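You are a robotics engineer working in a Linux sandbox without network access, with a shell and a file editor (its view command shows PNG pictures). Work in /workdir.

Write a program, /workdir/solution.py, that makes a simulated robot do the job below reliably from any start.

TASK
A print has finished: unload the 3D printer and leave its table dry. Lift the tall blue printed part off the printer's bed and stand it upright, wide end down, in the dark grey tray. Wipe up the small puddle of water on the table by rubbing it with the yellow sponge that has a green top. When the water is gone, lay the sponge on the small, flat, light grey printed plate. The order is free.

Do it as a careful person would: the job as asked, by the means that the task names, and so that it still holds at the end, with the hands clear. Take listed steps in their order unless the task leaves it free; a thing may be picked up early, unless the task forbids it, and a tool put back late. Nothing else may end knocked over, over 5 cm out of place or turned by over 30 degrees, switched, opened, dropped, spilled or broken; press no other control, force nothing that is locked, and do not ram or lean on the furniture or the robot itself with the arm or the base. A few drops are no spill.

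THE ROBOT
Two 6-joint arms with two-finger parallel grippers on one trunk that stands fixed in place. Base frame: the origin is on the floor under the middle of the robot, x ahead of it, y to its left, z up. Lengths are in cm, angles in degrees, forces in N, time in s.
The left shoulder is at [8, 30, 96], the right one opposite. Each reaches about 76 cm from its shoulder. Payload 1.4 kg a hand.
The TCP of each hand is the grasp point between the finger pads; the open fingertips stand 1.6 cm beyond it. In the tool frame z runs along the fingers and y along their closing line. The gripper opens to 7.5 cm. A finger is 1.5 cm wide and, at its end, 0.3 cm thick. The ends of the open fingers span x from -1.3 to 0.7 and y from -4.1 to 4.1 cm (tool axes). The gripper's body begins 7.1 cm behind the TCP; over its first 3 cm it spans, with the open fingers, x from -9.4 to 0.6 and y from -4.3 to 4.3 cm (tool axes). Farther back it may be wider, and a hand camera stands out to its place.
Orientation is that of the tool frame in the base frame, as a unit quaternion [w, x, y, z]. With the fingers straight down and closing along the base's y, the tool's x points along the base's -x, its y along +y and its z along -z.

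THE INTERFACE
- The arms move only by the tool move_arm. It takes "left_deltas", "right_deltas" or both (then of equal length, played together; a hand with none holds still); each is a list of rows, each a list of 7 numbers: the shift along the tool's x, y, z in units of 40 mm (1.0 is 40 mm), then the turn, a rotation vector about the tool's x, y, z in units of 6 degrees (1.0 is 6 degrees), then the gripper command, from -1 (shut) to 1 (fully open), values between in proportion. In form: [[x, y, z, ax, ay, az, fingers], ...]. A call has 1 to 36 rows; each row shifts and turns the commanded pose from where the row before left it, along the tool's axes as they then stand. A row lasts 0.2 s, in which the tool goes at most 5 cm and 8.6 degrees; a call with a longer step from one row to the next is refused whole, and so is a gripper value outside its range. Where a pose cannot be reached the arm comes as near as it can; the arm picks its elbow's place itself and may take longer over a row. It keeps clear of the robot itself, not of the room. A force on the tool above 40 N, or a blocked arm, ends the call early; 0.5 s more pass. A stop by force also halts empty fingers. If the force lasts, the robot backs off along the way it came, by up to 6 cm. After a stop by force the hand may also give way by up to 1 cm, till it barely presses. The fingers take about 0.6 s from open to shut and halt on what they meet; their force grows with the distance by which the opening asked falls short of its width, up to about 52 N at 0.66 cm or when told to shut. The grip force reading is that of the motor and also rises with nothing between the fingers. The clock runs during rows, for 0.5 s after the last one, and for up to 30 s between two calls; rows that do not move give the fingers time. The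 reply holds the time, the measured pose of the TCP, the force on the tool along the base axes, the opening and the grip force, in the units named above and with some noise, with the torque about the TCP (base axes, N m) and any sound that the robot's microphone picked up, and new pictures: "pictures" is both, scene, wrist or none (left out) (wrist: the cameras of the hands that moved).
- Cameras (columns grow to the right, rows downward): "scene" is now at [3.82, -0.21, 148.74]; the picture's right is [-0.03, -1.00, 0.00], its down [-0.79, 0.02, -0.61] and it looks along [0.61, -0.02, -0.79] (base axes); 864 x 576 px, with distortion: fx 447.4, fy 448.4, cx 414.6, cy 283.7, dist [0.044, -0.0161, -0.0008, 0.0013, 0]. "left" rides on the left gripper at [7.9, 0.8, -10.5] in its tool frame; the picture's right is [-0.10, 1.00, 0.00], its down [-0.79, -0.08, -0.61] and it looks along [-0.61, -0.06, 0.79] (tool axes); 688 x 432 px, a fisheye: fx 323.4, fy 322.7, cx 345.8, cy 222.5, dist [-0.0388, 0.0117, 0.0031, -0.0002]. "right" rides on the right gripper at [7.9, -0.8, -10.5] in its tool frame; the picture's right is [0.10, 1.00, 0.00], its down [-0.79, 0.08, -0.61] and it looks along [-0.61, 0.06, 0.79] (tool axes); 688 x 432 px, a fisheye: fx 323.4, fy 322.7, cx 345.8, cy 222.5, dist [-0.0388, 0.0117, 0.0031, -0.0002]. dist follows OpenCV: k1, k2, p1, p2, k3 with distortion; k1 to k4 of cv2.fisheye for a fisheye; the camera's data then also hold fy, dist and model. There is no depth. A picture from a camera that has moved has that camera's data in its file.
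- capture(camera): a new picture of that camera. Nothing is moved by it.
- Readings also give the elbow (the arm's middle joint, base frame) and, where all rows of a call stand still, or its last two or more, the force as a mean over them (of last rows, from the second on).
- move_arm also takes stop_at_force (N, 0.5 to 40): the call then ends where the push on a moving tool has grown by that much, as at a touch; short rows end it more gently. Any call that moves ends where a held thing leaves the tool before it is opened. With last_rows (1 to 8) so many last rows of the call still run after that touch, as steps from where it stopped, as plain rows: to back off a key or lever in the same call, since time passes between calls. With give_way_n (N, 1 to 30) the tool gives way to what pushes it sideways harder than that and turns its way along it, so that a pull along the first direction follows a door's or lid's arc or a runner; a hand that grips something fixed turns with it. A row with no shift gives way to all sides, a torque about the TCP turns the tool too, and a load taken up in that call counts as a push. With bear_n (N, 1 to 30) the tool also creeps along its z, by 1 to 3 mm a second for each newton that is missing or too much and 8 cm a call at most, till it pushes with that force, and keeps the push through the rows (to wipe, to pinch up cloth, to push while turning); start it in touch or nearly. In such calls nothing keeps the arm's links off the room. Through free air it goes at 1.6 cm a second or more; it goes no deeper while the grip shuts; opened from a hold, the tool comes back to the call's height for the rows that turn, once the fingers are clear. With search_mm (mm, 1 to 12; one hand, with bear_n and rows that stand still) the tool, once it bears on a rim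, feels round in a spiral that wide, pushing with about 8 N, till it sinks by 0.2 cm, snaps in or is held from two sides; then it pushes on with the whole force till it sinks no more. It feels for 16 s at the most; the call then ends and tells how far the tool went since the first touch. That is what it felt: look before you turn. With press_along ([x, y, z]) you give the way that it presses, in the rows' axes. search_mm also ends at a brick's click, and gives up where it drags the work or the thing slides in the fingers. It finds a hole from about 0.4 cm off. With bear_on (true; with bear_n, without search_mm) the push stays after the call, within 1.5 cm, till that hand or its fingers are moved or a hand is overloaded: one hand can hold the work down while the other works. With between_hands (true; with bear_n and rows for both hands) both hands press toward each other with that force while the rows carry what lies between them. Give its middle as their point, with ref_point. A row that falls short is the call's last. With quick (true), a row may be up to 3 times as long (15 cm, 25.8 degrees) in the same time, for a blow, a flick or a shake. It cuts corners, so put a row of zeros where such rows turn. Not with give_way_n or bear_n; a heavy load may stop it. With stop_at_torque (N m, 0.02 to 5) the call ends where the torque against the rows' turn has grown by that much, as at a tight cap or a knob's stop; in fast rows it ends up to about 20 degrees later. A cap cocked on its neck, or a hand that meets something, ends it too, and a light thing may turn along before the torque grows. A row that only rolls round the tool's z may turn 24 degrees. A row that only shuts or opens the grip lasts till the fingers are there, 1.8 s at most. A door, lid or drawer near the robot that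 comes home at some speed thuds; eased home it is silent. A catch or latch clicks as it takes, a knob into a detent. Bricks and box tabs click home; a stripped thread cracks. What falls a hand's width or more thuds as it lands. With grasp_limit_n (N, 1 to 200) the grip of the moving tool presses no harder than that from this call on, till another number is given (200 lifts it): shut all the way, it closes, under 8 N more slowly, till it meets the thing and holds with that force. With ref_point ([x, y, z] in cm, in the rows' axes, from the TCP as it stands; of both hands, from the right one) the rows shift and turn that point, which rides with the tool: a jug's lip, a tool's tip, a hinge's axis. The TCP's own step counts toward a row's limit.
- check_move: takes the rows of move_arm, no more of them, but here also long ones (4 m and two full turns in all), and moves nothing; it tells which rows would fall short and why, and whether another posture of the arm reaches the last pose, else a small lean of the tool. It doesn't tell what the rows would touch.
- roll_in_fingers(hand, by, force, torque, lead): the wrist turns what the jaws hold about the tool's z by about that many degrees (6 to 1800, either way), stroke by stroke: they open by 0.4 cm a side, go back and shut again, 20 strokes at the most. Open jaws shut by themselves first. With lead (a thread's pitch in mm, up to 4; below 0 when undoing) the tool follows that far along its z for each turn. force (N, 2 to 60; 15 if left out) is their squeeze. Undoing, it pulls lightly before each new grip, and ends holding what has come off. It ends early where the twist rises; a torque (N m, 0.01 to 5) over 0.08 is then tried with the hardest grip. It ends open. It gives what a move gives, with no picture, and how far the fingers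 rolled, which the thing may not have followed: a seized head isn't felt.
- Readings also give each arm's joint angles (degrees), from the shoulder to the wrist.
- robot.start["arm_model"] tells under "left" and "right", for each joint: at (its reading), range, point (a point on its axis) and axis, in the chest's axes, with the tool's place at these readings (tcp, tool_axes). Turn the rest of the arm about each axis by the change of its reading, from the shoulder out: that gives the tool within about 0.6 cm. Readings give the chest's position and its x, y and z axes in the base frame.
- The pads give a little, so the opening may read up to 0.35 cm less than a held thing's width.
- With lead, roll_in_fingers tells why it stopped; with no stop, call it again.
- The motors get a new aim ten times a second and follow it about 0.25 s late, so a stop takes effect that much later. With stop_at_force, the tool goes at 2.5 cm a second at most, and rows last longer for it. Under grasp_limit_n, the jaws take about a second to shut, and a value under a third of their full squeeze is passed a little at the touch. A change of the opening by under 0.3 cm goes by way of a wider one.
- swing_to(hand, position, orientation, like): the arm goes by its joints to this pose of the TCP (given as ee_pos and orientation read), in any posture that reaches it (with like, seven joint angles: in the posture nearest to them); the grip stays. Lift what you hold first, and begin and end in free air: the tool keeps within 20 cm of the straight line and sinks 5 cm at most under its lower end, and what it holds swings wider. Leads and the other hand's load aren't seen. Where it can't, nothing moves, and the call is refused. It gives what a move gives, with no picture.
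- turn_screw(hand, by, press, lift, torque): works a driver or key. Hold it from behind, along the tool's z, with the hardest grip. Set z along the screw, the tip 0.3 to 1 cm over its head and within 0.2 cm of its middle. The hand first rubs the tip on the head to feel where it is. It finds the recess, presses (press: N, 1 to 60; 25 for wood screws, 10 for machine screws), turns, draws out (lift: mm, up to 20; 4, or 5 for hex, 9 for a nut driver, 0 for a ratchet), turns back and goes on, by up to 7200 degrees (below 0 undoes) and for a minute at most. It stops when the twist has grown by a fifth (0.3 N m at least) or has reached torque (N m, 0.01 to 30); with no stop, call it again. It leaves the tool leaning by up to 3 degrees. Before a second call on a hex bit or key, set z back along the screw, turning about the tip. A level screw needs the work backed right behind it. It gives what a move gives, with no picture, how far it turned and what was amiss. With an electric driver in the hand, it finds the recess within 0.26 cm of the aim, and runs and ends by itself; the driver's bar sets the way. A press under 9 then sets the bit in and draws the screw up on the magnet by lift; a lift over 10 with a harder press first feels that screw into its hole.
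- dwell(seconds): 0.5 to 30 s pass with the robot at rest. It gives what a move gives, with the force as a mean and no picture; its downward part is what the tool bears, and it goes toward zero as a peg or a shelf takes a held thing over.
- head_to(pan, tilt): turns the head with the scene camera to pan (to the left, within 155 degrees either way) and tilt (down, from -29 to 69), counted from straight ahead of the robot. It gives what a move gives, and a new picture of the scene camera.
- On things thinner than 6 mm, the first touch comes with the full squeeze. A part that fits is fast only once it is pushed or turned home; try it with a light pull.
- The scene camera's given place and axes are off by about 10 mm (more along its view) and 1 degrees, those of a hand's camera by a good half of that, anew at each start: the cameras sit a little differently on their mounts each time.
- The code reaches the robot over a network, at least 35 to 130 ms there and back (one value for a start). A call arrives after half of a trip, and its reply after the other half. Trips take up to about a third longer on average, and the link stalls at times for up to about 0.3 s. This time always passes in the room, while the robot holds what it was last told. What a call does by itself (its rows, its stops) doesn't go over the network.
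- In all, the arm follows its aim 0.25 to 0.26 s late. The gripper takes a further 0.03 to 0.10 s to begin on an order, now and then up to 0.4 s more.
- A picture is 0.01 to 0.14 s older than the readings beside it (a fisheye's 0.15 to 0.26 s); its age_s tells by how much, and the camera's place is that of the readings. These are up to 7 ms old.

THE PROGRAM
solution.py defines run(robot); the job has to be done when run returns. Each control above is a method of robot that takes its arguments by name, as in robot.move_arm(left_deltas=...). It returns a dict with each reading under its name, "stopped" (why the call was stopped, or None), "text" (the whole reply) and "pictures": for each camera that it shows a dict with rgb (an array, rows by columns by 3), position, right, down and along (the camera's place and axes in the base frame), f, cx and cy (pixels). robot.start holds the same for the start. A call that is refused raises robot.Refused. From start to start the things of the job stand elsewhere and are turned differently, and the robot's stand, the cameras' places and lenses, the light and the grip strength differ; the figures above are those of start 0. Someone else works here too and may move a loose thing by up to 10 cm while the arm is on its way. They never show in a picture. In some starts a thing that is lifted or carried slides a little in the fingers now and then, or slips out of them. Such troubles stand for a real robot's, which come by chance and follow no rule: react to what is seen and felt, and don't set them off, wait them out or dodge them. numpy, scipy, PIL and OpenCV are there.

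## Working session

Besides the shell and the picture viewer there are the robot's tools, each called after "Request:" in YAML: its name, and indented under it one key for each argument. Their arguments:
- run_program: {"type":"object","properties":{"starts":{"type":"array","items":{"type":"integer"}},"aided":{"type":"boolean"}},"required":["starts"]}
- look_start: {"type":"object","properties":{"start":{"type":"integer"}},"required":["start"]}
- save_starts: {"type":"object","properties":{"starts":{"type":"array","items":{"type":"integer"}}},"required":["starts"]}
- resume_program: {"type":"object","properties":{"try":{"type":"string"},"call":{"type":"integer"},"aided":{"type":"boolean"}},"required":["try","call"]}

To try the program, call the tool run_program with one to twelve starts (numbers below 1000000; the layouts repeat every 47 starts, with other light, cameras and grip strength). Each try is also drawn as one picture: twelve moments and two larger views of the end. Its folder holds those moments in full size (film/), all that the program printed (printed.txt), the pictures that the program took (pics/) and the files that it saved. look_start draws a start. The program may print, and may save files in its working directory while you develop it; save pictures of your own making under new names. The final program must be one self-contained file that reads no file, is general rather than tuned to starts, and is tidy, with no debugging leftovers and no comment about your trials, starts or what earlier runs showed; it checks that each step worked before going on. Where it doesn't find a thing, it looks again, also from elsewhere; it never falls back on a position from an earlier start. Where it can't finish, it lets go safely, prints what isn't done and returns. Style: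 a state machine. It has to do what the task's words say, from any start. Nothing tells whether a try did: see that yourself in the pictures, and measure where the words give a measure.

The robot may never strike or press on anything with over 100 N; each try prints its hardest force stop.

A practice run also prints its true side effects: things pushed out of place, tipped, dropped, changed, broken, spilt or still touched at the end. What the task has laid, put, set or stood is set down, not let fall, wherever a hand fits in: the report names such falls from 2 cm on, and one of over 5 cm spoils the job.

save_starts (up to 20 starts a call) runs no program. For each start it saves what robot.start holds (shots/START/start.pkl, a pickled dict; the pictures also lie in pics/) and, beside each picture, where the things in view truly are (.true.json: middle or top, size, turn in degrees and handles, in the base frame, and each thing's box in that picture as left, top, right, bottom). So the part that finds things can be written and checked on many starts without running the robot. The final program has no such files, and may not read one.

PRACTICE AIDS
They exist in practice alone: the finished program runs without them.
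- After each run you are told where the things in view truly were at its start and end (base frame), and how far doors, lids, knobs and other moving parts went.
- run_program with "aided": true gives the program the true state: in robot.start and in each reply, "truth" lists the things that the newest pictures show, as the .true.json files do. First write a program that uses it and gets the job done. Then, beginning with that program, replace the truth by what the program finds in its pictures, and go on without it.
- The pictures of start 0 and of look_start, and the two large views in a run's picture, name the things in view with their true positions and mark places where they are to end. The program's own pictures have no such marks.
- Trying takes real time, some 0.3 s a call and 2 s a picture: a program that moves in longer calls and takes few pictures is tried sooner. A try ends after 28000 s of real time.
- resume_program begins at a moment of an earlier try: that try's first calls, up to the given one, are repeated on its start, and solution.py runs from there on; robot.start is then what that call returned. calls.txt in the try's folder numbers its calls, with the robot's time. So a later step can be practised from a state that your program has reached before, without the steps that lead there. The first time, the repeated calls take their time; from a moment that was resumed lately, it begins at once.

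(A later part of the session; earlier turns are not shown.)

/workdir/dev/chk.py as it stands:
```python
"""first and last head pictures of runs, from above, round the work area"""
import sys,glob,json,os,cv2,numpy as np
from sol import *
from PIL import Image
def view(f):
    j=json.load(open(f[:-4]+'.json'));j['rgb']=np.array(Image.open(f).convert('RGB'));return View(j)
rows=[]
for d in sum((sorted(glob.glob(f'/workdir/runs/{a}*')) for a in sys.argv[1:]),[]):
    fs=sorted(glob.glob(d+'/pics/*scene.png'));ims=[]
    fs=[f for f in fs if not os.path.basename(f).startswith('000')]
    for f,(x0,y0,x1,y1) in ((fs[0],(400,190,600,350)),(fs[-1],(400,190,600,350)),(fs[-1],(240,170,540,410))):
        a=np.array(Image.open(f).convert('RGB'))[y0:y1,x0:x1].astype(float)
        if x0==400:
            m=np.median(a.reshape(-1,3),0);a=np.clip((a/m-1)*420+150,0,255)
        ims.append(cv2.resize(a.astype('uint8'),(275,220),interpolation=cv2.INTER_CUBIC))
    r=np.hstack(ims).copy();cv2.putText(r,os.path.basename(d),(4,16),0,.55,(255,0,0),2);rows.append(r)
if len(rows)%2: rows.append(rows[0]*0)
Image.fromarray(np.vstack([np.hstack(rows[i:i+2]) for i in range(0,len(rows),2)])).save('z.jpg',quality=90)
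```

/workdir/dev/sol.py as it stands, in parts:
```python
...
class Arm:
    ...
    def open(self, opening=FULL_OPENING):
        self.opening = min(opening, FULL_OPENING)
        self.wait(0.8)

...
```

Request:
run_program:
  starts: [433156,703206,114208,427762,722614,524467,374431,693790,339780,204798,307725,779082]

```text
start 433156: the program ran to its end; ended at 248 s after 144 calls; force stops 0; side effects: none; picture: runs/052_start433156/film.png
truly, at the start (base frame, cm): blue printed part middle [81.0, 23.9, 105.8], turned -90.0 degrees; finished parts tray middle [63.4, 1.9, 91.4], turned -63.0 degrees; sponge middle [39.9, -32.0, 91.6]; grey printed plate middle [45.4, -10.1, 90.7], turned -113.0 degrees; hex key middle [65.0, 34.0, 90.2], turned -78.0 degrees; pliers middle [47.2, 59.9, 90.8], turned -90.0 degrees
truly, at the end (base frame, cm): blue printed part middle [64.2, -0.4, 97.3], turned -132.0 degrees; finished parts tray middle [62.8, 2.8, 91.4], turned -63.0 degrees; sponge middle [45.2, -11.1, 93.0]; grey printed plate middle [45.4, -10.1, 90.7], turned -113.0 degrees; pliers middle [47.2, 59.9, 90.8], turned -90.0 degrees
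truly, parts that move: print bed slides from 0 (shut) to 170 (open) mm: 170 at the start, 170 to 170 on the way, 170 at the end; head cable chain slides from 0 (shut) to 55 (open) mm: 0 at the start, 0 to 0 on the way, 0 at the end; print key slides from 0 (shut) to 3 (open) mm: -0 at the start, -0 to -0 on the way, -0 at the end; heat key slides from 0 (shut) to 3 (open) mm: -0 at the start, -0 to -0 on the way, -0 at the end; bed key slides from 0 (shut) to 3 (open) mm: -0 at the start, -0 to -0 on the way, -0 at the end; printer gantry slides from 0 (shut) to 168 (open) mm: 0 at the start, 0 to 0.4 on the way, 0.4 at the end; printer power switch turns from -14 (shut) to 14 (open) degrees: 14 at the start, 14 to 14 on the way, 14 at the end; stop key slides from 0 (shut) to 3 (open) mm: -0 at the start, -0 to -0 on the way, -0 at the end
The job is done.

start 703206: the program ran to its end; ended at 271 s after 160 calls; force stops 0; side effects: none; picture: runs/052_start703206/film.png
truly, at the start (base frame, cm): blue printed part middle [81.0, 23.9, 105.8], turned -90.0 degrees; finished parts tray middle [63.3, 7.2, 91.4], turned -2.0 degrees; sponge middle [47.7, -33.2, 91.6]; grey printed plate middle [42.9, -16.4, 90.7], turned 68.0 degrees; hex key middle [65.0, 34.0, 90.2], turned -78.0 degrees; pliers middle [47.2, 59.9, 90.8], turned -90.0 degrees; scrap tub middle [68.0, -37.0, 93.5], turned -90.0 degrees; printed test cube middle [68.5, 51.0, 91.0], turned 21.0 degrees
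truly, at the end (base frame, cm): blue printed part middle [63.1, 7.1, 97.3], turned -138.0 degrees; finished parts tray middle [63.3, 7.2, 91.4], turned -2.0 degrees; sponge middle [43.3, -16.7, 93.0]; grey printed plate middle [42.9, -16.4, 90.7], turned 68.0 degrees; pliers middle [47.2, 59.9, 90.8], turned -90.0 degrees
truly, parts that move: print bed slides from 0 (shut) to 170 (open) mm: 170 at the start, 170 to 170 on the way, 170 at the end; head cable chain slides from 0 (shut) to 55 (open) mm: 0 at the start, 0 to 0 on the way, 0 at the end; print key slides from 0 (shut) to 3 (open) mm: -0 at the start, -0 to -0 on the way, -0 at the end; heat key slides from 0 (shut) to 3 (open) mm: -0 at the start, -0 to -0 on the way, -0 at the end; bed key slides from 0 (shut) to 3 (open) mm: -0 at the start, -0 to -0 on the way, -0 at the end; printer gantry slides from 0 (shut) to 168 (open) mm: 0 at the start, 0 to 0.1 on the way, 0.1 at the end; printer power switch turns from -14 (shut) to 14 (open) degrees: 14 at the start, 14 to 14 on the way, 14 at the end; bed cable chain slides from 0 (shut) to 85 (open) mm: 85 at the start, 85 to 85 on the way, 85 at the end
The job is done.

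start 114208: the program ran to its end; ended at 166 s after 105 calls; force stops 0; side effects: none; picture: runs/052_start114208/film.png
truly, at the start (base frame, cm): blue printed part middle [76.0, 33.9, 105.8], turned -90.0 degrees; finished parts tray middle [58.2, 25.3, 91.4], turned -91.0 degrees; sponge middle [34.1, -25.4, 91.6]; grey printed plate middle [36.9, 5.3, 90.7], turned -92.0 degrees; hex key middle [60.0, 44.0, 90.2], turned -78.0 degrees; bed cleaner spray trigger middle [60.5, -56.7, 108.0], turned to -0.0 degrees (shut 0.0, open 20.0); bed cleaner spray middle [62.0, -54.0, 101.2], turned 60.0 degrees; pliers middle [42.2, 69.9, 90.8], turned -90.0 degrees; heat key middle [70.4, 9.3, 103.0], slid to -0.0 (shut 0.0, open 0.3); print key middle [70.4, 9.3, 106.1], slid to -0.0 (shut 0.0, open 0.3); bed key middle [70.4, 9.3, 99.9], slid to -0.0 (shut 0.0, open 0.3)
truly, at the end (base frame, cm): blue printed part middle [58.7, 25.8, 97.3], turned -113.0 degrees; finished parts tray middle [58.2, 25.3, 91.4], turned -91.0 degrees; sponge middle [37.3, 5.5, 93.0]; grey printed plate middle [36.9, 5.4, 90.7], turned -92.0 degrees; pliers middle [42.2, 69.9, 90.8], turned -90.0 degrees; bed cleaner spray trigger middle [60.5, -56.7, 108.0], turned to -0.0 degrees (shut 0.0, open 20.0); hex key middle [60.0, 44.0, 90.2], turned -78.0 degrees; bed cleaner spray middle [62.0, -54.0, 101.2], turned 60.0 degrees; printed gear middle [60.0, 70.0, 90.8], turned -90.0 degrees; printed test cube middle [63.5, 61.0, 91.0], turned 21.0 degrees
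truly, parts that move: bed cleaner spray trigger turns from 0 (shut) to 20 (open) degrees: -0 at the start, -0 to -0 on the way, -0 at the end; heat key slides from 0 (shut) to 3 (open) mm: -0 at the start, -0 to -0 on the way, -0 at the end; print key slides from 0 (shut) to 3 (open) mm: -0 at the start, -0 to -0 on the way, -0 at the end; bed key slides from 0 (shut) to 3 (open) mm: -0 at the start, -0 to -0 on the way, -0 at the end; printer power switch turns from -14 (shut) to 14 (open) degrees: 14 at the start, 14 to 14 on the way, 14 at the end; print bed slides from 0 (shut) to 170 (open) mm: 170 at the start, 170 to 170 on the way, 170 at the end; head cable chain slides from 0 (shut) to 55 (open) mm: 0 at the start, 0 to 0 on the way, 0 at the end; stop key slides from 0 (shut) to 3 (open) mm: -0 at the start, -0 to -0 on the way, -0 at the end
The job is done.

start 427762: the program ran to its end; ended at 164 s after 109 calls; force stops 0; side effects: none; picture: runs/052_start427762/film.png
truly, at the start (base frame, cm): blue printed part middle [76.0, 23.9, 105.8], turned -90.0 degrees; finished parts tray middle [60.1, 10.6, 91.4], turned -72.0 degrees; sponge middle [41.0, -27.4, 91.6]; grey printed plate middle [37.6, -8.1, 90.7], turned 79.0 degrees; hex key middle [60.0, 34.0, 90.2], turned -78.0 degrees; pliers middle [42.2, 59.9, 90.8], turned -90.0 degrees; printed test cube middle [63.5, 51.0, 91.0], turned 21.0 degrees; scrap tub middle [63.0, -37.0, 93.5], turned -90.0 degrees; bed cleaner spray trigger middle [60.5, -66.7, 108.0], turned to -0.0 degrees (shut 0.0, open 20.0); bed cleaner spray middle [62.0, -64.0, 101.2], turned 60.0 degrees; printed gear middle [60.0, 60.0, 90.8], turned -90.0 degrees
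truly, at the end (base frame, cm): blue printed part middle [59.9, 10.7, 97.3], turned -105.0 degrees; finished parts tray middle [60.1, 10.6, 91.4], turned -73.0 degrees; sponge middle [38.5, -8.1, 93.0]; grey printed plate middle [37.6, -8.1, 90.7], turned 80.0 degrees; pliers middle [42.2, 59.9, 90.8], turned -90.0 degrees; printed gear middle [60.0, 60.0, 90.8], turned -90.0 degrees; bed cleaner spray trigger middle [60.5, -66.7, 108.0], turned to -0.0 degrees (shut 0.0, open 20.0); bed cleaner spray middle [62.0, -64.0, 101.2], turned 60.0 degrees; printed test cube middle [63.5, 51.0, 91.0], turned 21.0 degrees; failed print middle [59.1, 77.2, 91.3], turned -16.0 degrees
truly, parts that move: bed cleaner spray trigger turns from 0 (shut) to 20 (open) degrees: -0 at the start, -0 to -0 on the way, -0 at the end; print bed slides from 0 (shut) to 170 (open) mm: 170 at the start, 170 to 170 on the way, 170 at the end; head cable chain slides from 0 (shut) to 55 (open) mm: 0 at the start, 0 to 0 on the way, 0 at the end; print key slides from 0 (shut) to 3 (open) mm: -0 at the start, -0 to -0 on the way, -0 at the end; heat key slides from 0 (shut) to 3 (open) mm: -0 at the start, -0 to -0 on the way, -0 at the end; bed key slides from 0 (shut) to 3 (open) mm: -0 at the start, -0 to -0 on the way, -0 at the end; printer power switch turns from -14 (shut) to 14 (open) degrees: 14 at the start, 14 to 14 on the way, 14 at the end; printer gantry slides from 0 (shut) to 168 (open) mm: 0 at the start, 0 to 0.1 on the way, 0.1 at the end
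The job is done.

start 722614: the program ran to its end; ended at 175 s after 108 calls; force stops 0; side effects: none; picture: runs/052_start722614/film.png
truly, at the start (base frame, cm): blue printed part middle [76.0, 33.9, 105.8], turned -90.0 degrees; finished parts tray middle [56.2, 17.1, 91.4], turned 52.0 degrees; sponge middle [49.8, -36.4, 91.6]; grey printed plate middle [35.5, 13.4, 90.7], turned 172.0 degrees; hex key middle [60.0, 44.0, 90.2], turned -78.0 degrees; bed cleaner spray trigger middle [60.5, -56.7, 108.0], turned to -0.0 degrees (shut 0.0, open 20.0); bed cleaner spray middle [62.0, -54.0, 101.2], turned 60.0 degrees; pliers middle [42.2, 69.9, 90.8], turned -90.0 degrees; scrap tub middle [63.0, -27.0, 93.5], turned -90.0 degrees; heat key middle [70.4, 9.3, 103.0], slid to -0.0 (shut 0.0, open 0.3); print key middle [70.4, 9.3, 106.1], slid to -0.0 (shut 0.0, open 0.3); bed key middle [70.4, 9.3, 99.9], slid to -0.0 (shut 0.0, open 0.3)
truly, at the end (base frame, cm): blue printed part middle [56.0, 17.2, 97.3], turned -120.0 degrees; finished parts tray middle [56.2, 17.1, 91.4], turned 52.0 degrees; sponge middle [35.7, 13.3, 93.0]; grey printed plate middle [35.5, 13.4, 90.7], turned 172.0 degrees; pliers middle [42.2, 69.9, 90.8], turned -90.0 degrees; bed cleaner spray trigger middle [60.5, -56.7, 108.0], turned to -0.0 degrees (shut 0.0, open 20.0); bed cleaner spray middle [62.0, -54.0, 101.2], turned 60.0 degrees; hex key middle [60.0, 44.0, 90.2], turned -78.0 degrees; printed gear middle [60.0, 70.0, 90.8], turned -90.0 degrees; printed test cube middle [63.5, 61.0, 91.0], turned 21.0 degrees
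truly, parts that move: bed cleaner spray trigger turns from 0 (shut) to 20 (open) degrees: -0 at the start, -0 to -0 on the way, -0 at the end; heat key slides from 0 (shut) to 3 (open) mm: -0 at the start, -0 to -0 on the way, -0 at the end; print key slides from 0 (shut) to 3 (open) mm: -0 at the start, -0 to -0 on the way, -0 at the end; bed key slides from 0 (shut) to 3 (open) mm: -0 at the start, -0 to -0 on the way, -0 at the end; printer power switch turns from -14 (shut) to 14 (open) degrees: 14 at the start, 14 to 14 on the way, 14 at the end; print bed slides from 0 (shut) to 170 (open) mm: 170 at the start, 170 to 170 on the way, 170 at the end; head cable chain slides from 0 (shut) to 55 (open) mm: 0 at the start, 0 to 0 on the way, 0 at the end; printer gantry slides from 0 (shut) to 168 (open) mm: 0 at the start, 0 to 0.1 on the way, 0.1 at the end
The job is done.

start 524467: the program ran to its end; ended at 209 s after 133 calls; force stops 0; side effects: none; picture: runs/052_start524467/film.png
truly, at the start (base frame, cm): blue printed part middle [81.0, 28.9, 105.8], turned -90.0 degrees; finished parts tray middle [61.4, 14.6, 91.4], turned 71.0 degrees; sponge middle [41.2, -19.2, 91.6]; grey printed plate middle [39.8, 10.2, 90.7], turned -165.0 degrees; scrap tub middle [68.0, -32.0, 93.5], turned -90.0 degrees; hex key middle [65.0, 39.0, 90.2], turned -78.0 degrees; pliers middle [47.2, 64.9, 90.8], turned -90.0 degrees
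truly, at the end (base frame, cm): blue printed part middle [61.9, 15.3, 97.3], turned -110.0 degrees; finished parts tray middle [61.4, 14.6, 91.4], turned 71.0 degrees; sponge middle [39.9, 10.0, 93.0]; grey printed plate middle [39.8, 10.2, 90.7], turned -165.0 degrees; pliers middle [47.2, 64.9, 90.8], turned -90.0 degrees
truly, parts that move: bed cleaner spray trigger turns from 0 (shut) to 20 (open) degrees: -0 at the start, -0 to -0 on the way, -0 at the end; print bed slides from 0 (shut) to 170 (open) mm: 170 at the start, 170 to 170 on the way, 170 at the end; bed key slides from 0 (shut) to 3 (open) mm: -0 at the start, -0 to -0 on the way, -0 at the end; printer power switch turns from -14 (shut) to 14 (open) degrees: 14 at the start, 14 to 14 on the way, 14 at the end; heat key slides from 0 (shut) to 3 (open) mm: -0 at the start, -0 to -0 on the way, -0 at the end; print key slides from 0 (shut) to 3 (open) mm: -0 at the start, -0 to -0 on the way, -0 at the end; home key slides from 0 (shut) to 3 (open) mm: -0 at the start, -0 to -0 on the way, -0 at the end; feed key slides from 0 (shut) to 3 (open) mm: -0 at the start, -0 to -0 on the way, -0 at the end
The job is done.

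start 374431: the program ran to its end; ended at 169 s after 104 calls; force stops 0; side effects: none; picture: runs/052_start374431/film.png
truly, at the start (base frame, cm): blue printed part middle [76.0, 28.9, 105.8], turned -90.0 degrees; finished parts tray middle [56.3, 1.5, 91.4], turned -87.0 degrees; sponge middle [35.4, -23.1, 91.6]; grey printed plate middle [37.2, 9.6, 90.7], turned 71.0 degrees; hex key middle [60.0, 39.0, 90.2], turned -78.0 degrees; pliers middle [42.2, 64.9, 90.8], turned -90.0 degrees; bed cleaner spray trigger middle [60.5, -61.7, 108.0], turned to -0.0 degrees (shut 0.0, open 20.0); bed cleaner spray middle [62.0, -59.0, 101.2], turned 60.0 degrees; scrap tub middle [63.0, -32.0, 93.5], turned -90.0 degrees; printed test cube middle [63.5, 56.0, 91.0], turned 21.0 degrees
truly, at the end (base frame, cm): blue printed part middle [57.2, 1.3, 97.3], turned -120.0 degrees; finished parts tray middle [56.3, 1.5, 91.4], turned -87.0 degrees; sponge middle [37.4, 9.9, 93.0]; grey printed plate middle [37.3, 9.8, 90.7], turned 71.0 degrees; pliers middle [42.2, 64.9, 90.8], turned -90.0 degrees; bed cleaner spray trigger middle [60.5, -61.7, 108.0], turned to -0.0 degrees (shut 0.0, open 20.0); bed cleaner spray middle [62.0, -59.0, 101.2], turned 60.0 degrees; printed gear middle [60.0, 65.0, 90.8], turned -90.0 degrees
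truly, parts that move: bed cleaner spray trigger turns from 0 (shut) to 20 (open) degrees: -0 at the start, -0 to -0 on the way, -0 at the end; print bed slides from 0 (shut) to 170 (open) mm: 170 at the start, 170 to 170 on the way, 170 at the end; head cable chain slides from 0 (shut) to 55 (open) mm: 0 at the start, 0 to 0 on the way, 0 at the end; printer gantry slides from 0 (shut) to 168 (open) mm: 0 at the start, 0 to 0.1 on the way, 0.1 at the end; print key slides from 0 (shut) to 3 (open) mm: -0 at the start, -0 to -0 on the way, -0 at the end; heat key slides from 0 (shut) to 3 (open) mm: -0 at the start, -0 to -0 on the way, -0 at the end; bed key slides from 0 (shut) to 3 (open) mm: -0 at the start, -0 to -0 on the way, -0 at the end; printer power switch turns from -14 (shut) to 14 (open) degrees: 14 at the start, 14 to 14 on the way, 14 at the end
The job is done.

start 693790: the program ran to its end; ended at 175 s after 107 calls; force stops 0; side effects: none; picture: runs/052_start693790/film.png
truly, at the start (base frame, cm): blue printed part middle [76.0, 18.9, 105.8], turned -90.0 degrees; finished parts tray middle [59.2, -5.7, 91.4], turned 81.0 degrees; sponge middle [41.0, -48.4, 91.6]; grey printed plate middle [43.1, -3.8, 90.7], turned 166.0 degrees; pliers middle [42.2, 54.9, 90.8], turned -90.0 degrees; hex key middle [60.0, 29.0, 90.2], turned -78.0 degrees; printed test cube middle [63.5, 46.0, 91.0], turned 21.0 degrees; printed gear middle [60.0, 55.0, 90.8], turned -90.0 degrees; scrap tub middle [63.0, -42.0, 93.5], turned -90.0 degrees; bed cleaner spray middle [62.0, -69.0, 101.2], turned 60.0 degrees; bed cleaner spray trigger middle [60.5, -71.7, 108.0], turned to -0.0 degrees (shut 0.0, open 20.0)
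truly, at the end (base frame, cm): blue printed part middle [60.0, -5.1, 97.3], turned -124.0 degrees; finished parts tray middle [59.2, -5.7, 91.4], turned 81.0 degrees; sponge middle [43.1, -3.4, 93.0]; grey printed plate middle [43.1, -3.8, 90.7], turned 166.0 degrees; pliers middle [42.2, 54.9, 90.8], turned -90.0 degrees; printed gear middle [60.0, 55.0, 90.8], turned -90.0 degrees; bed cleaner spray trigger middle [60.5, -71.7, 108.0], turned to -0.0 degrees (shut 0.0, open 20.0); failed print middle [59.1, 72.2, 91.3], turned -16.0 degrees; bed cleaner spray middle [62.0, -69.0, 101.2], turned 60.0 degrees
truly, parts that move: bed cleaner spray trigger turns from 0 (shut) to 20 (open) degrees: -0 at the start, -0 to -0 on the way, -0 at the end; print bed slides from 0 (shut) to 170 (open) mm: 170 at the start, 170 to 170 on the way, 170 at the end; head cable chain slides from 0 (shut) to 55 (open) mm: 0 at the start, 0 to 0 on the way, 0 at the end; printer gantry slides from 0 (shut) to 168 (open) mm: 0 at the start, 0 to 0.1 on the way, 0.1 at the end; bed cable chain slides from 0 (shut) to 85 (open) mm: 85 at the start, 85 to 85 on the way, 85 at the end; print key slides from 0 (shut) to 3 (open) mm: -0 at the start, -0 to -0 on the way, -0 at the end; heat key slides from 0 (shut) to 3 (open) mm: -0 at the start, -0 to -0 on the way, -0 at the end; print head slides from 0 (shut) to 110 (open) mm: 0 at the start, 0 to 0 on the way, 0 at the end
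The job is done.

start 339780: the program ran to its end; ended at 186 s after 111 calls; force stops 0; side effects: none; picture: runs/052_start339780/film.png
truly, at the start (base frame, cm): blue printed part middle [81.0, 28.9, 105.8], turned -90.0 degrees; finished parts tray middle [64.4, 4.8, 91.4], turned 99.0 degrees; sponge middle [46.2, -35.6, 91.6]; grey printed plate middle [39.2, 5.0, 90.7], turned 8.0 degrees; hex key middle [65.0, 39.0, 90.2], turned -78.0 degrees; scrap tub middle [68.0, -32.0, 93.5], turned -90.0 degrees; pliers middle [47.2, 64.9, 90.8], turned -90.0 degrees
truly, at the end (base frame, cm): blue printed part middle [64.0, 5.0, 97.3], turned -96.0 degrees; finished parts tray middle [64.4, 4.8, 91.4], turned 99.0 degrees; sponge middle [38.9, 5.6, 93.0]; grey printed plate middle [39.3, 5.0, 90.7], turned 8.0 degrees; pliers middle [47.2, 64.9, 90.8], turned -90.0 degrees
truly, parts that move: bed cleaner spray trigger turns from 0 (shut) to 20 (open) degrees: -0 at the start, -0 to -0 on the way, -0 at the end; print bed slides from 0 (shut) to 170 (open) mm: 170 at the start, 170 to 170 on the way, 170 at the end; head cable chain slides from 0 (shut) to 55 (open) mm: 0 at the start, 0 to 0 on the way, 0 at the end; print key slides from 0 (shut) to 3 (open) mm: -0 at the start, -0 to -0 on the way, -0 at the end; heat key slides from 0 (shut) to 3 (open) mm: -0 at the start, -0 to -0 on the way, -0 at the end; bed key slides from 0 (shut) to 3 (open) mm: -0 at the start, -0 to -0 on the way, -0 at the end; printer gantry slides from 0 (shut) to 168 (open) mm: 0 at the start, 0 to 0.1 on the way, 0.1 at the end; printer power switch turns from -14 (shut) to 14 (open) degrees: 14 at the start, 14 to 14 on the way, 14 at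 the end
The job is done.

start 204798: the program ran to its end; ended at 195 s after 121 calls; force stops 0; side effects: none; picture: runs/052_start204798/film.png
truly, at the start (base frame, cm): blue printed part middle [81.0, 28.9, 105.8], turned -90.0 degrees; finished parts tray middle [61.4, 9.7, 91.4], turned 106.0 degrees; sponge middle [54.5, -27.0, 91.6]; grey printed plate middle [43.5, 4.2, 90.7], turned -78.0 degrees; hex key middle [65.0, 39.0, 90.2], turned -78.0 degrees; scrap tub middle [68.0, -32.0, 93.5], turned -90.0 degrees; pliers middle [47.2, 64.9, 90.8], turned -90.0 degrees
truly, at the end (base frame, cm): blue printed part middle [61.2, 10.0, 97.3], turned -100.0 degrees; finished parts tray middle [61.4, 9.7, 91.4], turned 106.0 degrees; sponge middle [43.2, 3.7, 93.0]; grey printed plate middle [43.5, 4.2, 90.7], turned -78.0 degrees; pliers middle [47.2, 64.9, 90.8], turned -90.0 degrees
truly, parts that move: bed cleaner spray trigger turns from 0 (shut) to 20 (open) degrees: -0 at the start, -0 to -0 on the way, -0 at the end; print bed slides from 0 (shut) to 170 (open) mm: 170 at the start, 170 to 170 on the way, 170 at the end; print key slides from 0 (shut) to 3 (open) mm: -0 at the start, -0 to -0 on the way, -0 at the end; head cable chain slides from 0 (shut) to 55 (open) mm: 0 at the start, 0 to 0 on the way, 0 at the end; heat key slides from 0 (shut) to 3 (open) mm: -0 at the start, -0 to -0 on the way, -0 at the end; bed key slides from 0 (shut) to 3 (open) mm: -0 at the start, -0 to -0 on the way, -0 at the end; printer power switch turns from -14 (shut) to 14 (open) degrees: 14 at the start, 14 to 14 on the way, 14 at the end; stop key slides from 0 (shut) to 3 (open) mm: -0 at the start, -0 to -0 on the way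, -0 at the end
The job is done.

start 307725: the program ran to its end; ended at 194 s after 118 calls; force stops 0; side effects: none; picture: runs/052_start307725/film.png
truly, at the start (base frame, cm): blue printed part middle [81.0, 28.9, 105.8], turned -90.0 degrees; finished parts tray middle [66.2, 6.0, 91.4], turned -90.0 degrees; sponge middle [55.4, -29.7, 91.6]; grey printed plate middle [40.3, 3.5, 90.7], turned 149.0 degrees; hex key middle [65.0, 39.0, 90.2], turned -78.0 degrees; scrap tub middle [68.0, -32.0, 93.5], turned -90.0 degrees; pliers middle [47.2, 64.9, 90.8], turned -90.0 degrees
truly, at the end (base frame, cm): blue printed part middle [66.1, 6.4, 97.3], turned -109.0 degrees; finished parts tray middle [66.2, 6.0, 91.4], turned -90.0 degrees; sponge middle [40.6, 3.6, 93.0]; grey printed plate middle [40.3, 3.5, 90.7], turned 149.0 degrees; pliers middle [47.2, 64.9, 90.8], turned -90.0 degrees; bed cleaner spray trigger middle [65.5, -61.7, 108.0], turned to -0.0 degrees (shut 0.0, open 20.0)
truly, parts that move: bed cleaner spray trigger turns from 0 (shut) to 20 (open) degrees: -0 at the start, -0 to -0 on the way, -0 at the end; print bed slides from 0 (shut) to 170 (open) mm: 170 at the start, 170 to 170 on the way, 170 at the end; head cable chain slides from 0 (shut) to 55 (open) mm: 0 at the start, 0 to 0 on the way, 0 at the end; print key slides from 0 (shut) to 3 (open) mm: -0 at the start, -0 to -0 on the way, -0 at the end; heat key slides from 0 (shut) to 3 (open) mm: -0 at the start, -0 to -0 on the way, -0 at the end; bed key slides from 0 (shut) to 3 (open) mm: -0 at the start, -0 to -0 on the way, -0 at the end; printer power switch turns from -14 (shut) to 14 (open) degrees: 14 at the start, 14 to 14 on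 the way, 14 at the end; printer gantry slides from 0 (shut) to 168 (open) mm: 0 at the start, 0 to 0.1 on the way, 0.1 at the end
The job is done.

start 779082: the program ran to its end; ended at 177 s after 112 calls; force stops 0; side effects: none; picture: runs/052_start779082/film.png
truly, at the start (base frame, cm): blue printed part middle [81.0, 28.9, 105.8], turned -90.0 degrees; finished parts tray middle [63.1, 10.0, 91.4], turned 171.0 degrees; sponge middle [45.0, -38.7, 91.6]; grey printed plate middle [43.6, 3.4, 90.7], turned -100.0 degrees; hex key middle [65.0, 39.0, 90.2], turned -78.0 degrees; scrap tub middle [68.0, -32.0, 93.5], turned -90.0 degrees; pliers middle [47.2, 64.9, 90.8], turned -90.0 degrees
truly, at the end (base frame, cm): blue printed part middle [60.6, 10.4, 97.3], turned -108.0 degrees; finished parts tray middle [63.1, 10.0, 91.4], turned 171.0 degrees; sponge middle [43.5, 3.3, 93.0]; grey printed plate middle [43.7, 3.5, 90.7], turned -100.0 degrees; pliers middle [47.2, 64.9, 90.8], turned -90.0 degrees; bed cleaner spray trigger middle [65.5, -61.7, 108.0], turned to -0.0 degrees (shut 0.0, open 20.0)
truly, parts that move: bed cleaner spray trigger turns from 0 (shut) to 20 (open) degrees: -0 at the start, -0 to -0 on the way, -0 at the end; print bed slides from 0 (shut) to 170 (open) mm: 170 at the start, 170 to 170 on the way, 170 at the end; head cable chain slides from 0 (shut) to 55 (open) mm: 0 at the start, 0 to 0 on the way, 0 at the end; print key slides from 0 (shut) to 3 (open) mm: -0 at the start, -0 to -0 on the way, -0 at the end; heat key slides from 0 (shut) to 3 (open) mm: -0 at the start, -0 to -0 on the way, -0 at the end; bed key slides from 0 (shut) to 3 (open) mm: -0 at the start, -0 to -0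 on the way, -0 at the end; printer power switch turns from -14 (shut) to 14 (open) degrees: 14 at the start, 14 to 14 on the way, 14 at the end; printer gantry slides from 0 (shut) to 168 (open) mm: 0 at the start, 0 to 0.1 on the way, 0.1 at the end
The job is done.
```

```bash
cd /workdir/dev && cmp /workdir/solution.py /workdir/dev/final_v4.py && echo same; python3 chk.py 052_ ; python3 w23.py 052 | tail -40
```

```text
same
26
052 374431 104:...... 126:Io....
052 427762 105:o..... 131:o.....
052 433156 150:o..... 172:......
052 703206 113:oo.... 141:...... 165:...... 190:......
```

View /workdir/dev/z.jpg

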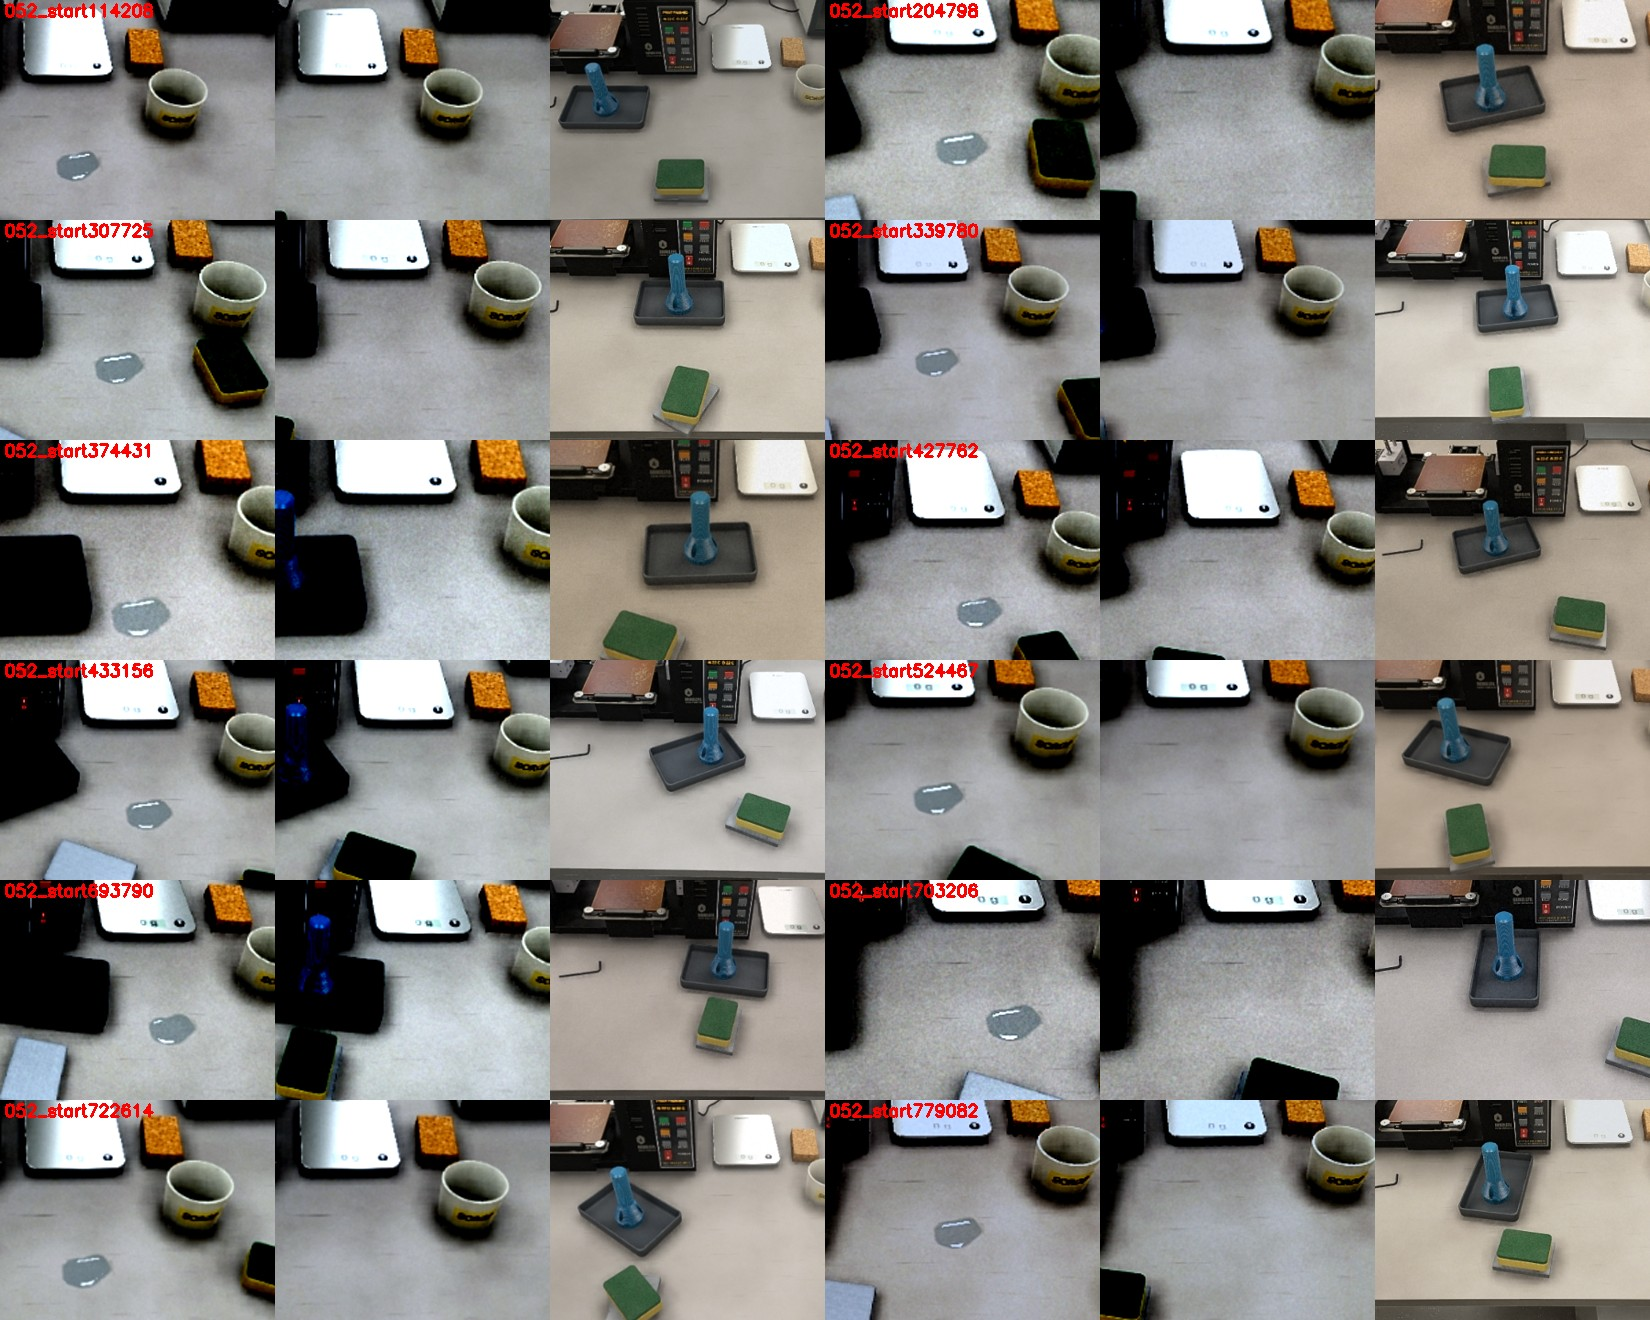

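```bash
cd /workdir/dev; cat chk.py; echo ------; cat w23.py; ls -d /workdir/*/052* | head -20
```

```text
"""first and last head pictures of runs, from above, round the work area"""
import sys,glob,json,os,cv2,numpy as np
from sol import *
from PIL import Image
def view(f):
    j=json.load(open(f[:-4]+'.json'));j['rgb']=np.array(Image.open(f).convert('RGB'));return View(j)
rows=[]
for d in sum((sorted(glob.glob(f'/workdir/runs/{a}*')) for a in sys.argv[1:]),[]):
    fs=sorted(glob.glob(d+'/pics/*scene.png'));ims=[]
    fs=[f for f in fs if not os.path.basename(f).startswith('000')]
    for f,(x0,y0,x1,y1) in ((fs[0],(400,190,600,350)),(fs[-1],(400,190,600,350)),(fs[-1],(240,170,540,410))):
        a=np.array(Image.open(f).convert('RGB'))[y0:y1,x0:x1].astype(float)
        if x0==400:
            m=np.median(a.reshape(-1,3),0);a=np.clip((a/m-1)*420+150,0,255)
        ims.append(cv2.resize(a.astype('uint8'),(275,220),interpolation=cv2.INTER_CUBIC))
    r=np.hstack(ims).copy();cv2.putText(r,os.path.basename(d),(4,16),0,.55,(255,0,0),2);rows.append(r)
if len(rows)%2: rows.append(rows[0]*0)
Image.fromarray(np.vstack([np.hstack(rows[i:i+2]) for i in range(0,len(rows),2)])).save('z.jpg',quality=90)
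------
"""drops() on the pictures after wiping, for several contrasts"""
from w1 import *
CS=(0.014,0.016,0.018,0.02,0.025,0.036)
def one(d):
    fs=[f for f in sorted(glob.glob(d+'/pics/*scene.png')) if not os.path.basename(f).startswith('000')]
    if len(fs)<4: return None
    v=View(pic(fs[0]));T0=TableMap(v,Job.find_things(J,v,None));w=T0.puddle()
    if w is None: return None
    m=w.mean(0);foot=cdist(T0.points.reshape(-1,3)[:,:2],w[::3,:2]).min(1).reshape(T0.room.shape)<0.8
    out=[]
    for f in fs[1:]:
        p=pic(f)
        if np.abs(np.array(p['along'])-np.array(pic(fs[0])['along'])).max()>0.01: continue
        v=View(p);T=TableMap(v,{})
        if (T.wet*foot).sum()*CELL**2>8: continue
        if (T.room[foot]<0).mean()>0.3: continue
        r=''
        for c in CS:
            q=T.drops(m,c);r+='.' if q is None else ('I' if cdist(q,w).min()<0.8 else 'o')
        out.append((os.path.basename(f)[:3],r))
    return os.path.basename(d),out[:5]
if __name__=='__main__':
    ds=[d for d in sorted(glob.glob('/workdir/runs/*')) if os.path.basename(d)[:3] in sys.argv[1:]]
    with Pool() as P:
        R=[r for r in P.map(one,ds) if r]
    print(sum(len(r[1]) for r in R))
    for r in R:
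        if any(o[1]!='.'*len(CS) for o in r[1]): print(r[0][:3],r[0][9:],' '.join('%s:%s'%o for o in r[1]))
/workdir/runs/052_start114208
/workdir/runs/052_start204798
/workdir/runs/052_start307725
/workdir/runs/052_start339780
/workdir/runs/052_start374431
/workdir/runs/052_start427762
/workdir/runs/052_start433156
/workdir/runs/052_start524467
/workdir/runs/052_start693790
/workdir/runs/052_start703206
/workdir/runs/052_start722614
/workdir/runs/052_start779082
```

```bash
cd /workdir/runs; for s in 374431 433156 703206 524467; do echo "== $s"; ls 052_start$s/pics | grep png | tr '\n' ' '; echo; cat 052_start$s/printed.txt; done
cd /workdir/dev; cat > sp.py <<'E'
import glob,os,cv2,numpy as np
from PIL import Image
d='/workdir/runs/052_start374431'
fs=[f for f in sorted(glob.glob(d+'/pics/*scene.png')) if not os.path.basename(f).startswith('000')]
ims=[]
for f in fs:
    a=np.array(Image.open(f).convert('RGB'))[280:360,460:560].astype(float)
    m=np.median(a.reshape(-1,3),0);a=np.clip((a/m-1)*700+150,0,255)
    r=cv2.resize(a.astype('uint8'),(400,320),interpolation=cv2.INTER_CUBIC).copy()
    cv2.putText(r,os.path.basename(f),(4,16),0,.55,(255,0,0),2);ims.append(r)
while len(ims)%4: ims.append(ims[0]*0)
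Image.fromarray(np.vstack([np.hstack(ims[i:i+4]) for i in range(0,len(ims),4)])).save('sp.png')
E
python3 sp.py
```

```text
== 374431
000_left.png 000_right.png 000_scene.png 001_left.png 003_left.png 006_right.png 008_right.png 012_scene.png 016_left.png 020_left.png 022_left.png 025_left.png 029_left.png 031_left.png 035_left.png 036_scene.png 040_left.png 041_scene.png 064_scene.png 066_right.png 070_right.png 079_right.png 083_right.png 084_scene.png 103_right.png 104_scene.png 106_right.png 120_right.png 122_right.png 126_scene.png 
The job is done.
== 433156
000_left.png 000_right.png 000_scene.png 001_left.png 003_left.png 005_right.png 008_right.png 012_scene.png 016_left.png 018_left.png 021_left.png 024_left.png 028_left.png 045_left.png 050_left.png 066_left.png 071_left.png 075_left.png 080_left.png 081_scene.png 084_left.png 086_scene.png 103_scene.png 105_right.png 110_right.png 112_right.png 114_right.png 122_right.png 126_right.png 127_scene.png 149_right.png 150_scene.png 152_right.png 166_right.png 168_right.png 172_scene.png 
The job is done.
== 703206
000_left.png 000_right.png 000_scene.png 003_left.png 006_left.png 009_right.png 012_right.png 016_scene.png 020_left.png 022_left.png 025_left.png 029_left.png 034_left.png 038_left.png 043_left.png 044_scene.png 048_left.png 049_scene.png 069_scene.png 072_right.png 075_right.png 085_right.png 089_right.png 090_scene.png 112_right.png 113_scene.png 140_right.png 141_scene.png 164_right.png 165_scene.png 167_right.png 184_right.png 186_right.png 190_scene.png 
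The job is done.
== 524467
000_left.png 000_right.png 000_scene.png 003_left.png 006_left.png 010_left.png 013_left.png 017_left.png 020_right.png 023_right.png 027_scene.png 035_left.png 037_left.png 040_left.png 044_left.png 049_left.png 053_left.png 058_left.png 059_scene.png 064_left.png 065_scene.png 085_scene.png 087_right.png 091_right.png 093_right.png 102_right.png 106_right.png 107_scene.png 130_right.png 131_scene.png 133_right.png 151_right.png 153_right.png 157_scene.png 
The job is done.
```

View /workdir/dev/sp.png

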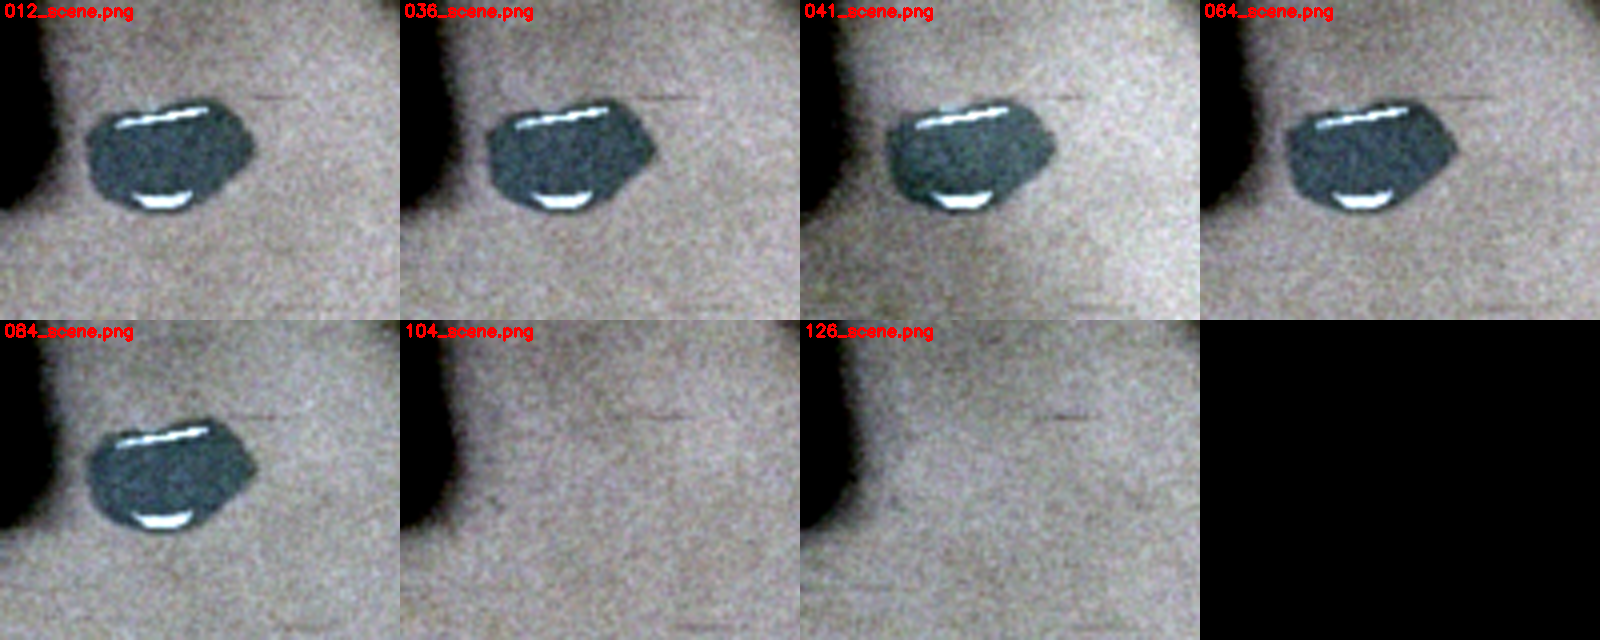

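```bash
cd /workdir/runs/052_start374431; ls . film; cat calls.txt | cut -c1-170 | sed -n 80,130p; cat /workdir/dev/w1.py | head -30; grep -n "def drops" -A45 /workdir/solution.py
```

```text
.:
calls.txt
film
film.png
pics
printed.txt
solution.py

film:
00_0s.png
01_14s.png
02_25s.png
03_46s.png
04_56s.png
05_74s.png
06_80s.png
07_98s.png
08_113s.png
09_140s.png
10_156s.png
11_169s.png
80 133.4 s move_arm
81 134.8 s move_arm
82 136.0 s move_arm
83 138.2 s move_arm
84 139.0 s move_arm
85 140.2 s head_to
86 144.7 s move_arm
87 145.5 s move_arm
88 147.8 s move_arm
89 148.6 s move_arm
90 150.0 s move_arm
91 150.8 s move_arm
92 151.6 s move_arm
93 152.4 s move_arm
94 153.2 s move_arm
95 154.0 s move_arm
96 155.6 s move_arm
97 157.2 s move_arm
98 158.5 s move_arm
99 159.3 s move_arm
100 161.2 s move_arm
101 162.0 s move_arm
102 163.0 s move_arm
103 167.8 s move_arm
104 169.0 s head_to
"""cache of head pictures: shots and runs (first survey + all later), with things found"""
import sys,glob,json,os,cv2,pickle,numpy as np
from multiprocessing import Pool
from sol import *
from PIL import Image
cv2.setNumThreads(1)
def pic(f):
    j=json.load(open(f[:-4]+'.json'));j['rgb']=np.array(Image.open(f).convert('RGB'));return j
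class J:
    class right: holding=False
class FakeRobot:
    def __init__(s,start): s.start=start
def shot(d):
    st=pickle.load(open(d+'/start.pkl','rb'))
    v=View(st['pictures']['scene']);r=FakeRobot(st);arms=Arm(r,'left'),Arm(r,'right');Head(r,arms).hide_arms(v)
    th=Job.find_things(J,v,None)
    return dict(key=os.path.basename(d),file=d+'/pics/000_scene.png',clear=np.packbits(v.clear),things={s.name:(p.at,p.axes) for s,p in th.items()},kind='shot')
def runpic(f):
    v=View(pic(f));th=Job.find_things(J,v,None)
    return dict(key=f.split('/')[3]+':'+os.path.basename(f)[:3],file=f,clear=np.packbits(v.clear),things={s.name:(p.at,p.axes) for s,p in th.items()},kind='run')
SH={s.name:s for s in (PART,SPONGE,TRAY,PLATE)}
def load(e):
    v=View(pic(e['file']));v.clear=np.unpackbits(e['clear']).reshape(v.clear.shape).copy()
    return v,{SH[k]:Pose(*p) for k,p in e['things'].items()}
if __name__=='__main__':
    ds=sorted(glob.glob('/workdir/shots/*'))
    fs=[]
    for d in sorted(glob.glob('/workdir/runs/*')):
        if int(os.path.basename(d)[:3])<12: continue
        p=[f for f in sorted(glob.glob(d+'/pics/*scene.png')) if not os.path.basename(f).startswith('000')]
635:    def drops(self, middle, contrast):
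636-        """The points of what is left of a puddle, down to specks of that contrast, if anything is.
637-
638-        A speck that clings to a thing is its shadow.
639-        """
640-        distance = np.linalg.norm(self.points - middle, axis=-1)
641-        near = distance < WIPE_RADIUS + 2
642-        drops = [p for p in patches(self.wet * near, DROP_AREA / CELL ** 2) if self.stands_out(p) > WET_CONTRAST]
643-        specks = [p for p in patches(opened(self.speckle > contrast, 2) * near, 3)
644-                  if distance[p].max() < WIPE_RADIUS and self.room[p].min() > 0.3 and self.room[p].mean() > 1.1]
645-        return self.points[np.any(drops or specks, axis=0)] if drops or specks else None
646-
647-
648-# ---------------------------------------------------------------- the robot
649-
650-class Arm:
651-    """Moves are made from the measured pose, because the soft joints rest a little off their aim."""
652-
653-    def __init__(self, robot, side):
654-        self.robot, self.side = robot, side
655-        self.outward = 1 if side == "left" else -1
656-        self.root = np.array([6.0, 30.0 * self.outward, 96.0])
657-        self.length = UPPER_ARM + FOREARM
658-        self.opening = FULL_OPENING
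659-        self.camera_correction = NO_STEP
660-        self.height_error = 0.0     # how much too high the readings are, as found at the last grip
661-        self.lean_error = 0.0       # and how much too level
662-        self.read(robot.start)
663-
664-    def read(self, reply):
665-        w, x, y, z = reply[f"{self.side}_orientation"]
666-        self.pose = Pose(np.array(reply[f"{self.side}_ee_pos"], float), Rotation.from_quat([x, y, z, w]).as_matrix())
667-        self.width = reply[f"{self.side}_width"]
668-        self.elbow = np.array(reply[f"{self.side}_elbow"], float)
669-
670-    @property
671-    def heading(self):
672-        return bearing(self.pose.axes[:, 1]) - 90
673-
674-    @property
675-    def holding(self):
676-        return self.opening == 0 and self.width > 1.2
677-
678-    def heading_to(self, point):
679-        return bearing(point - self.root)
680-
```

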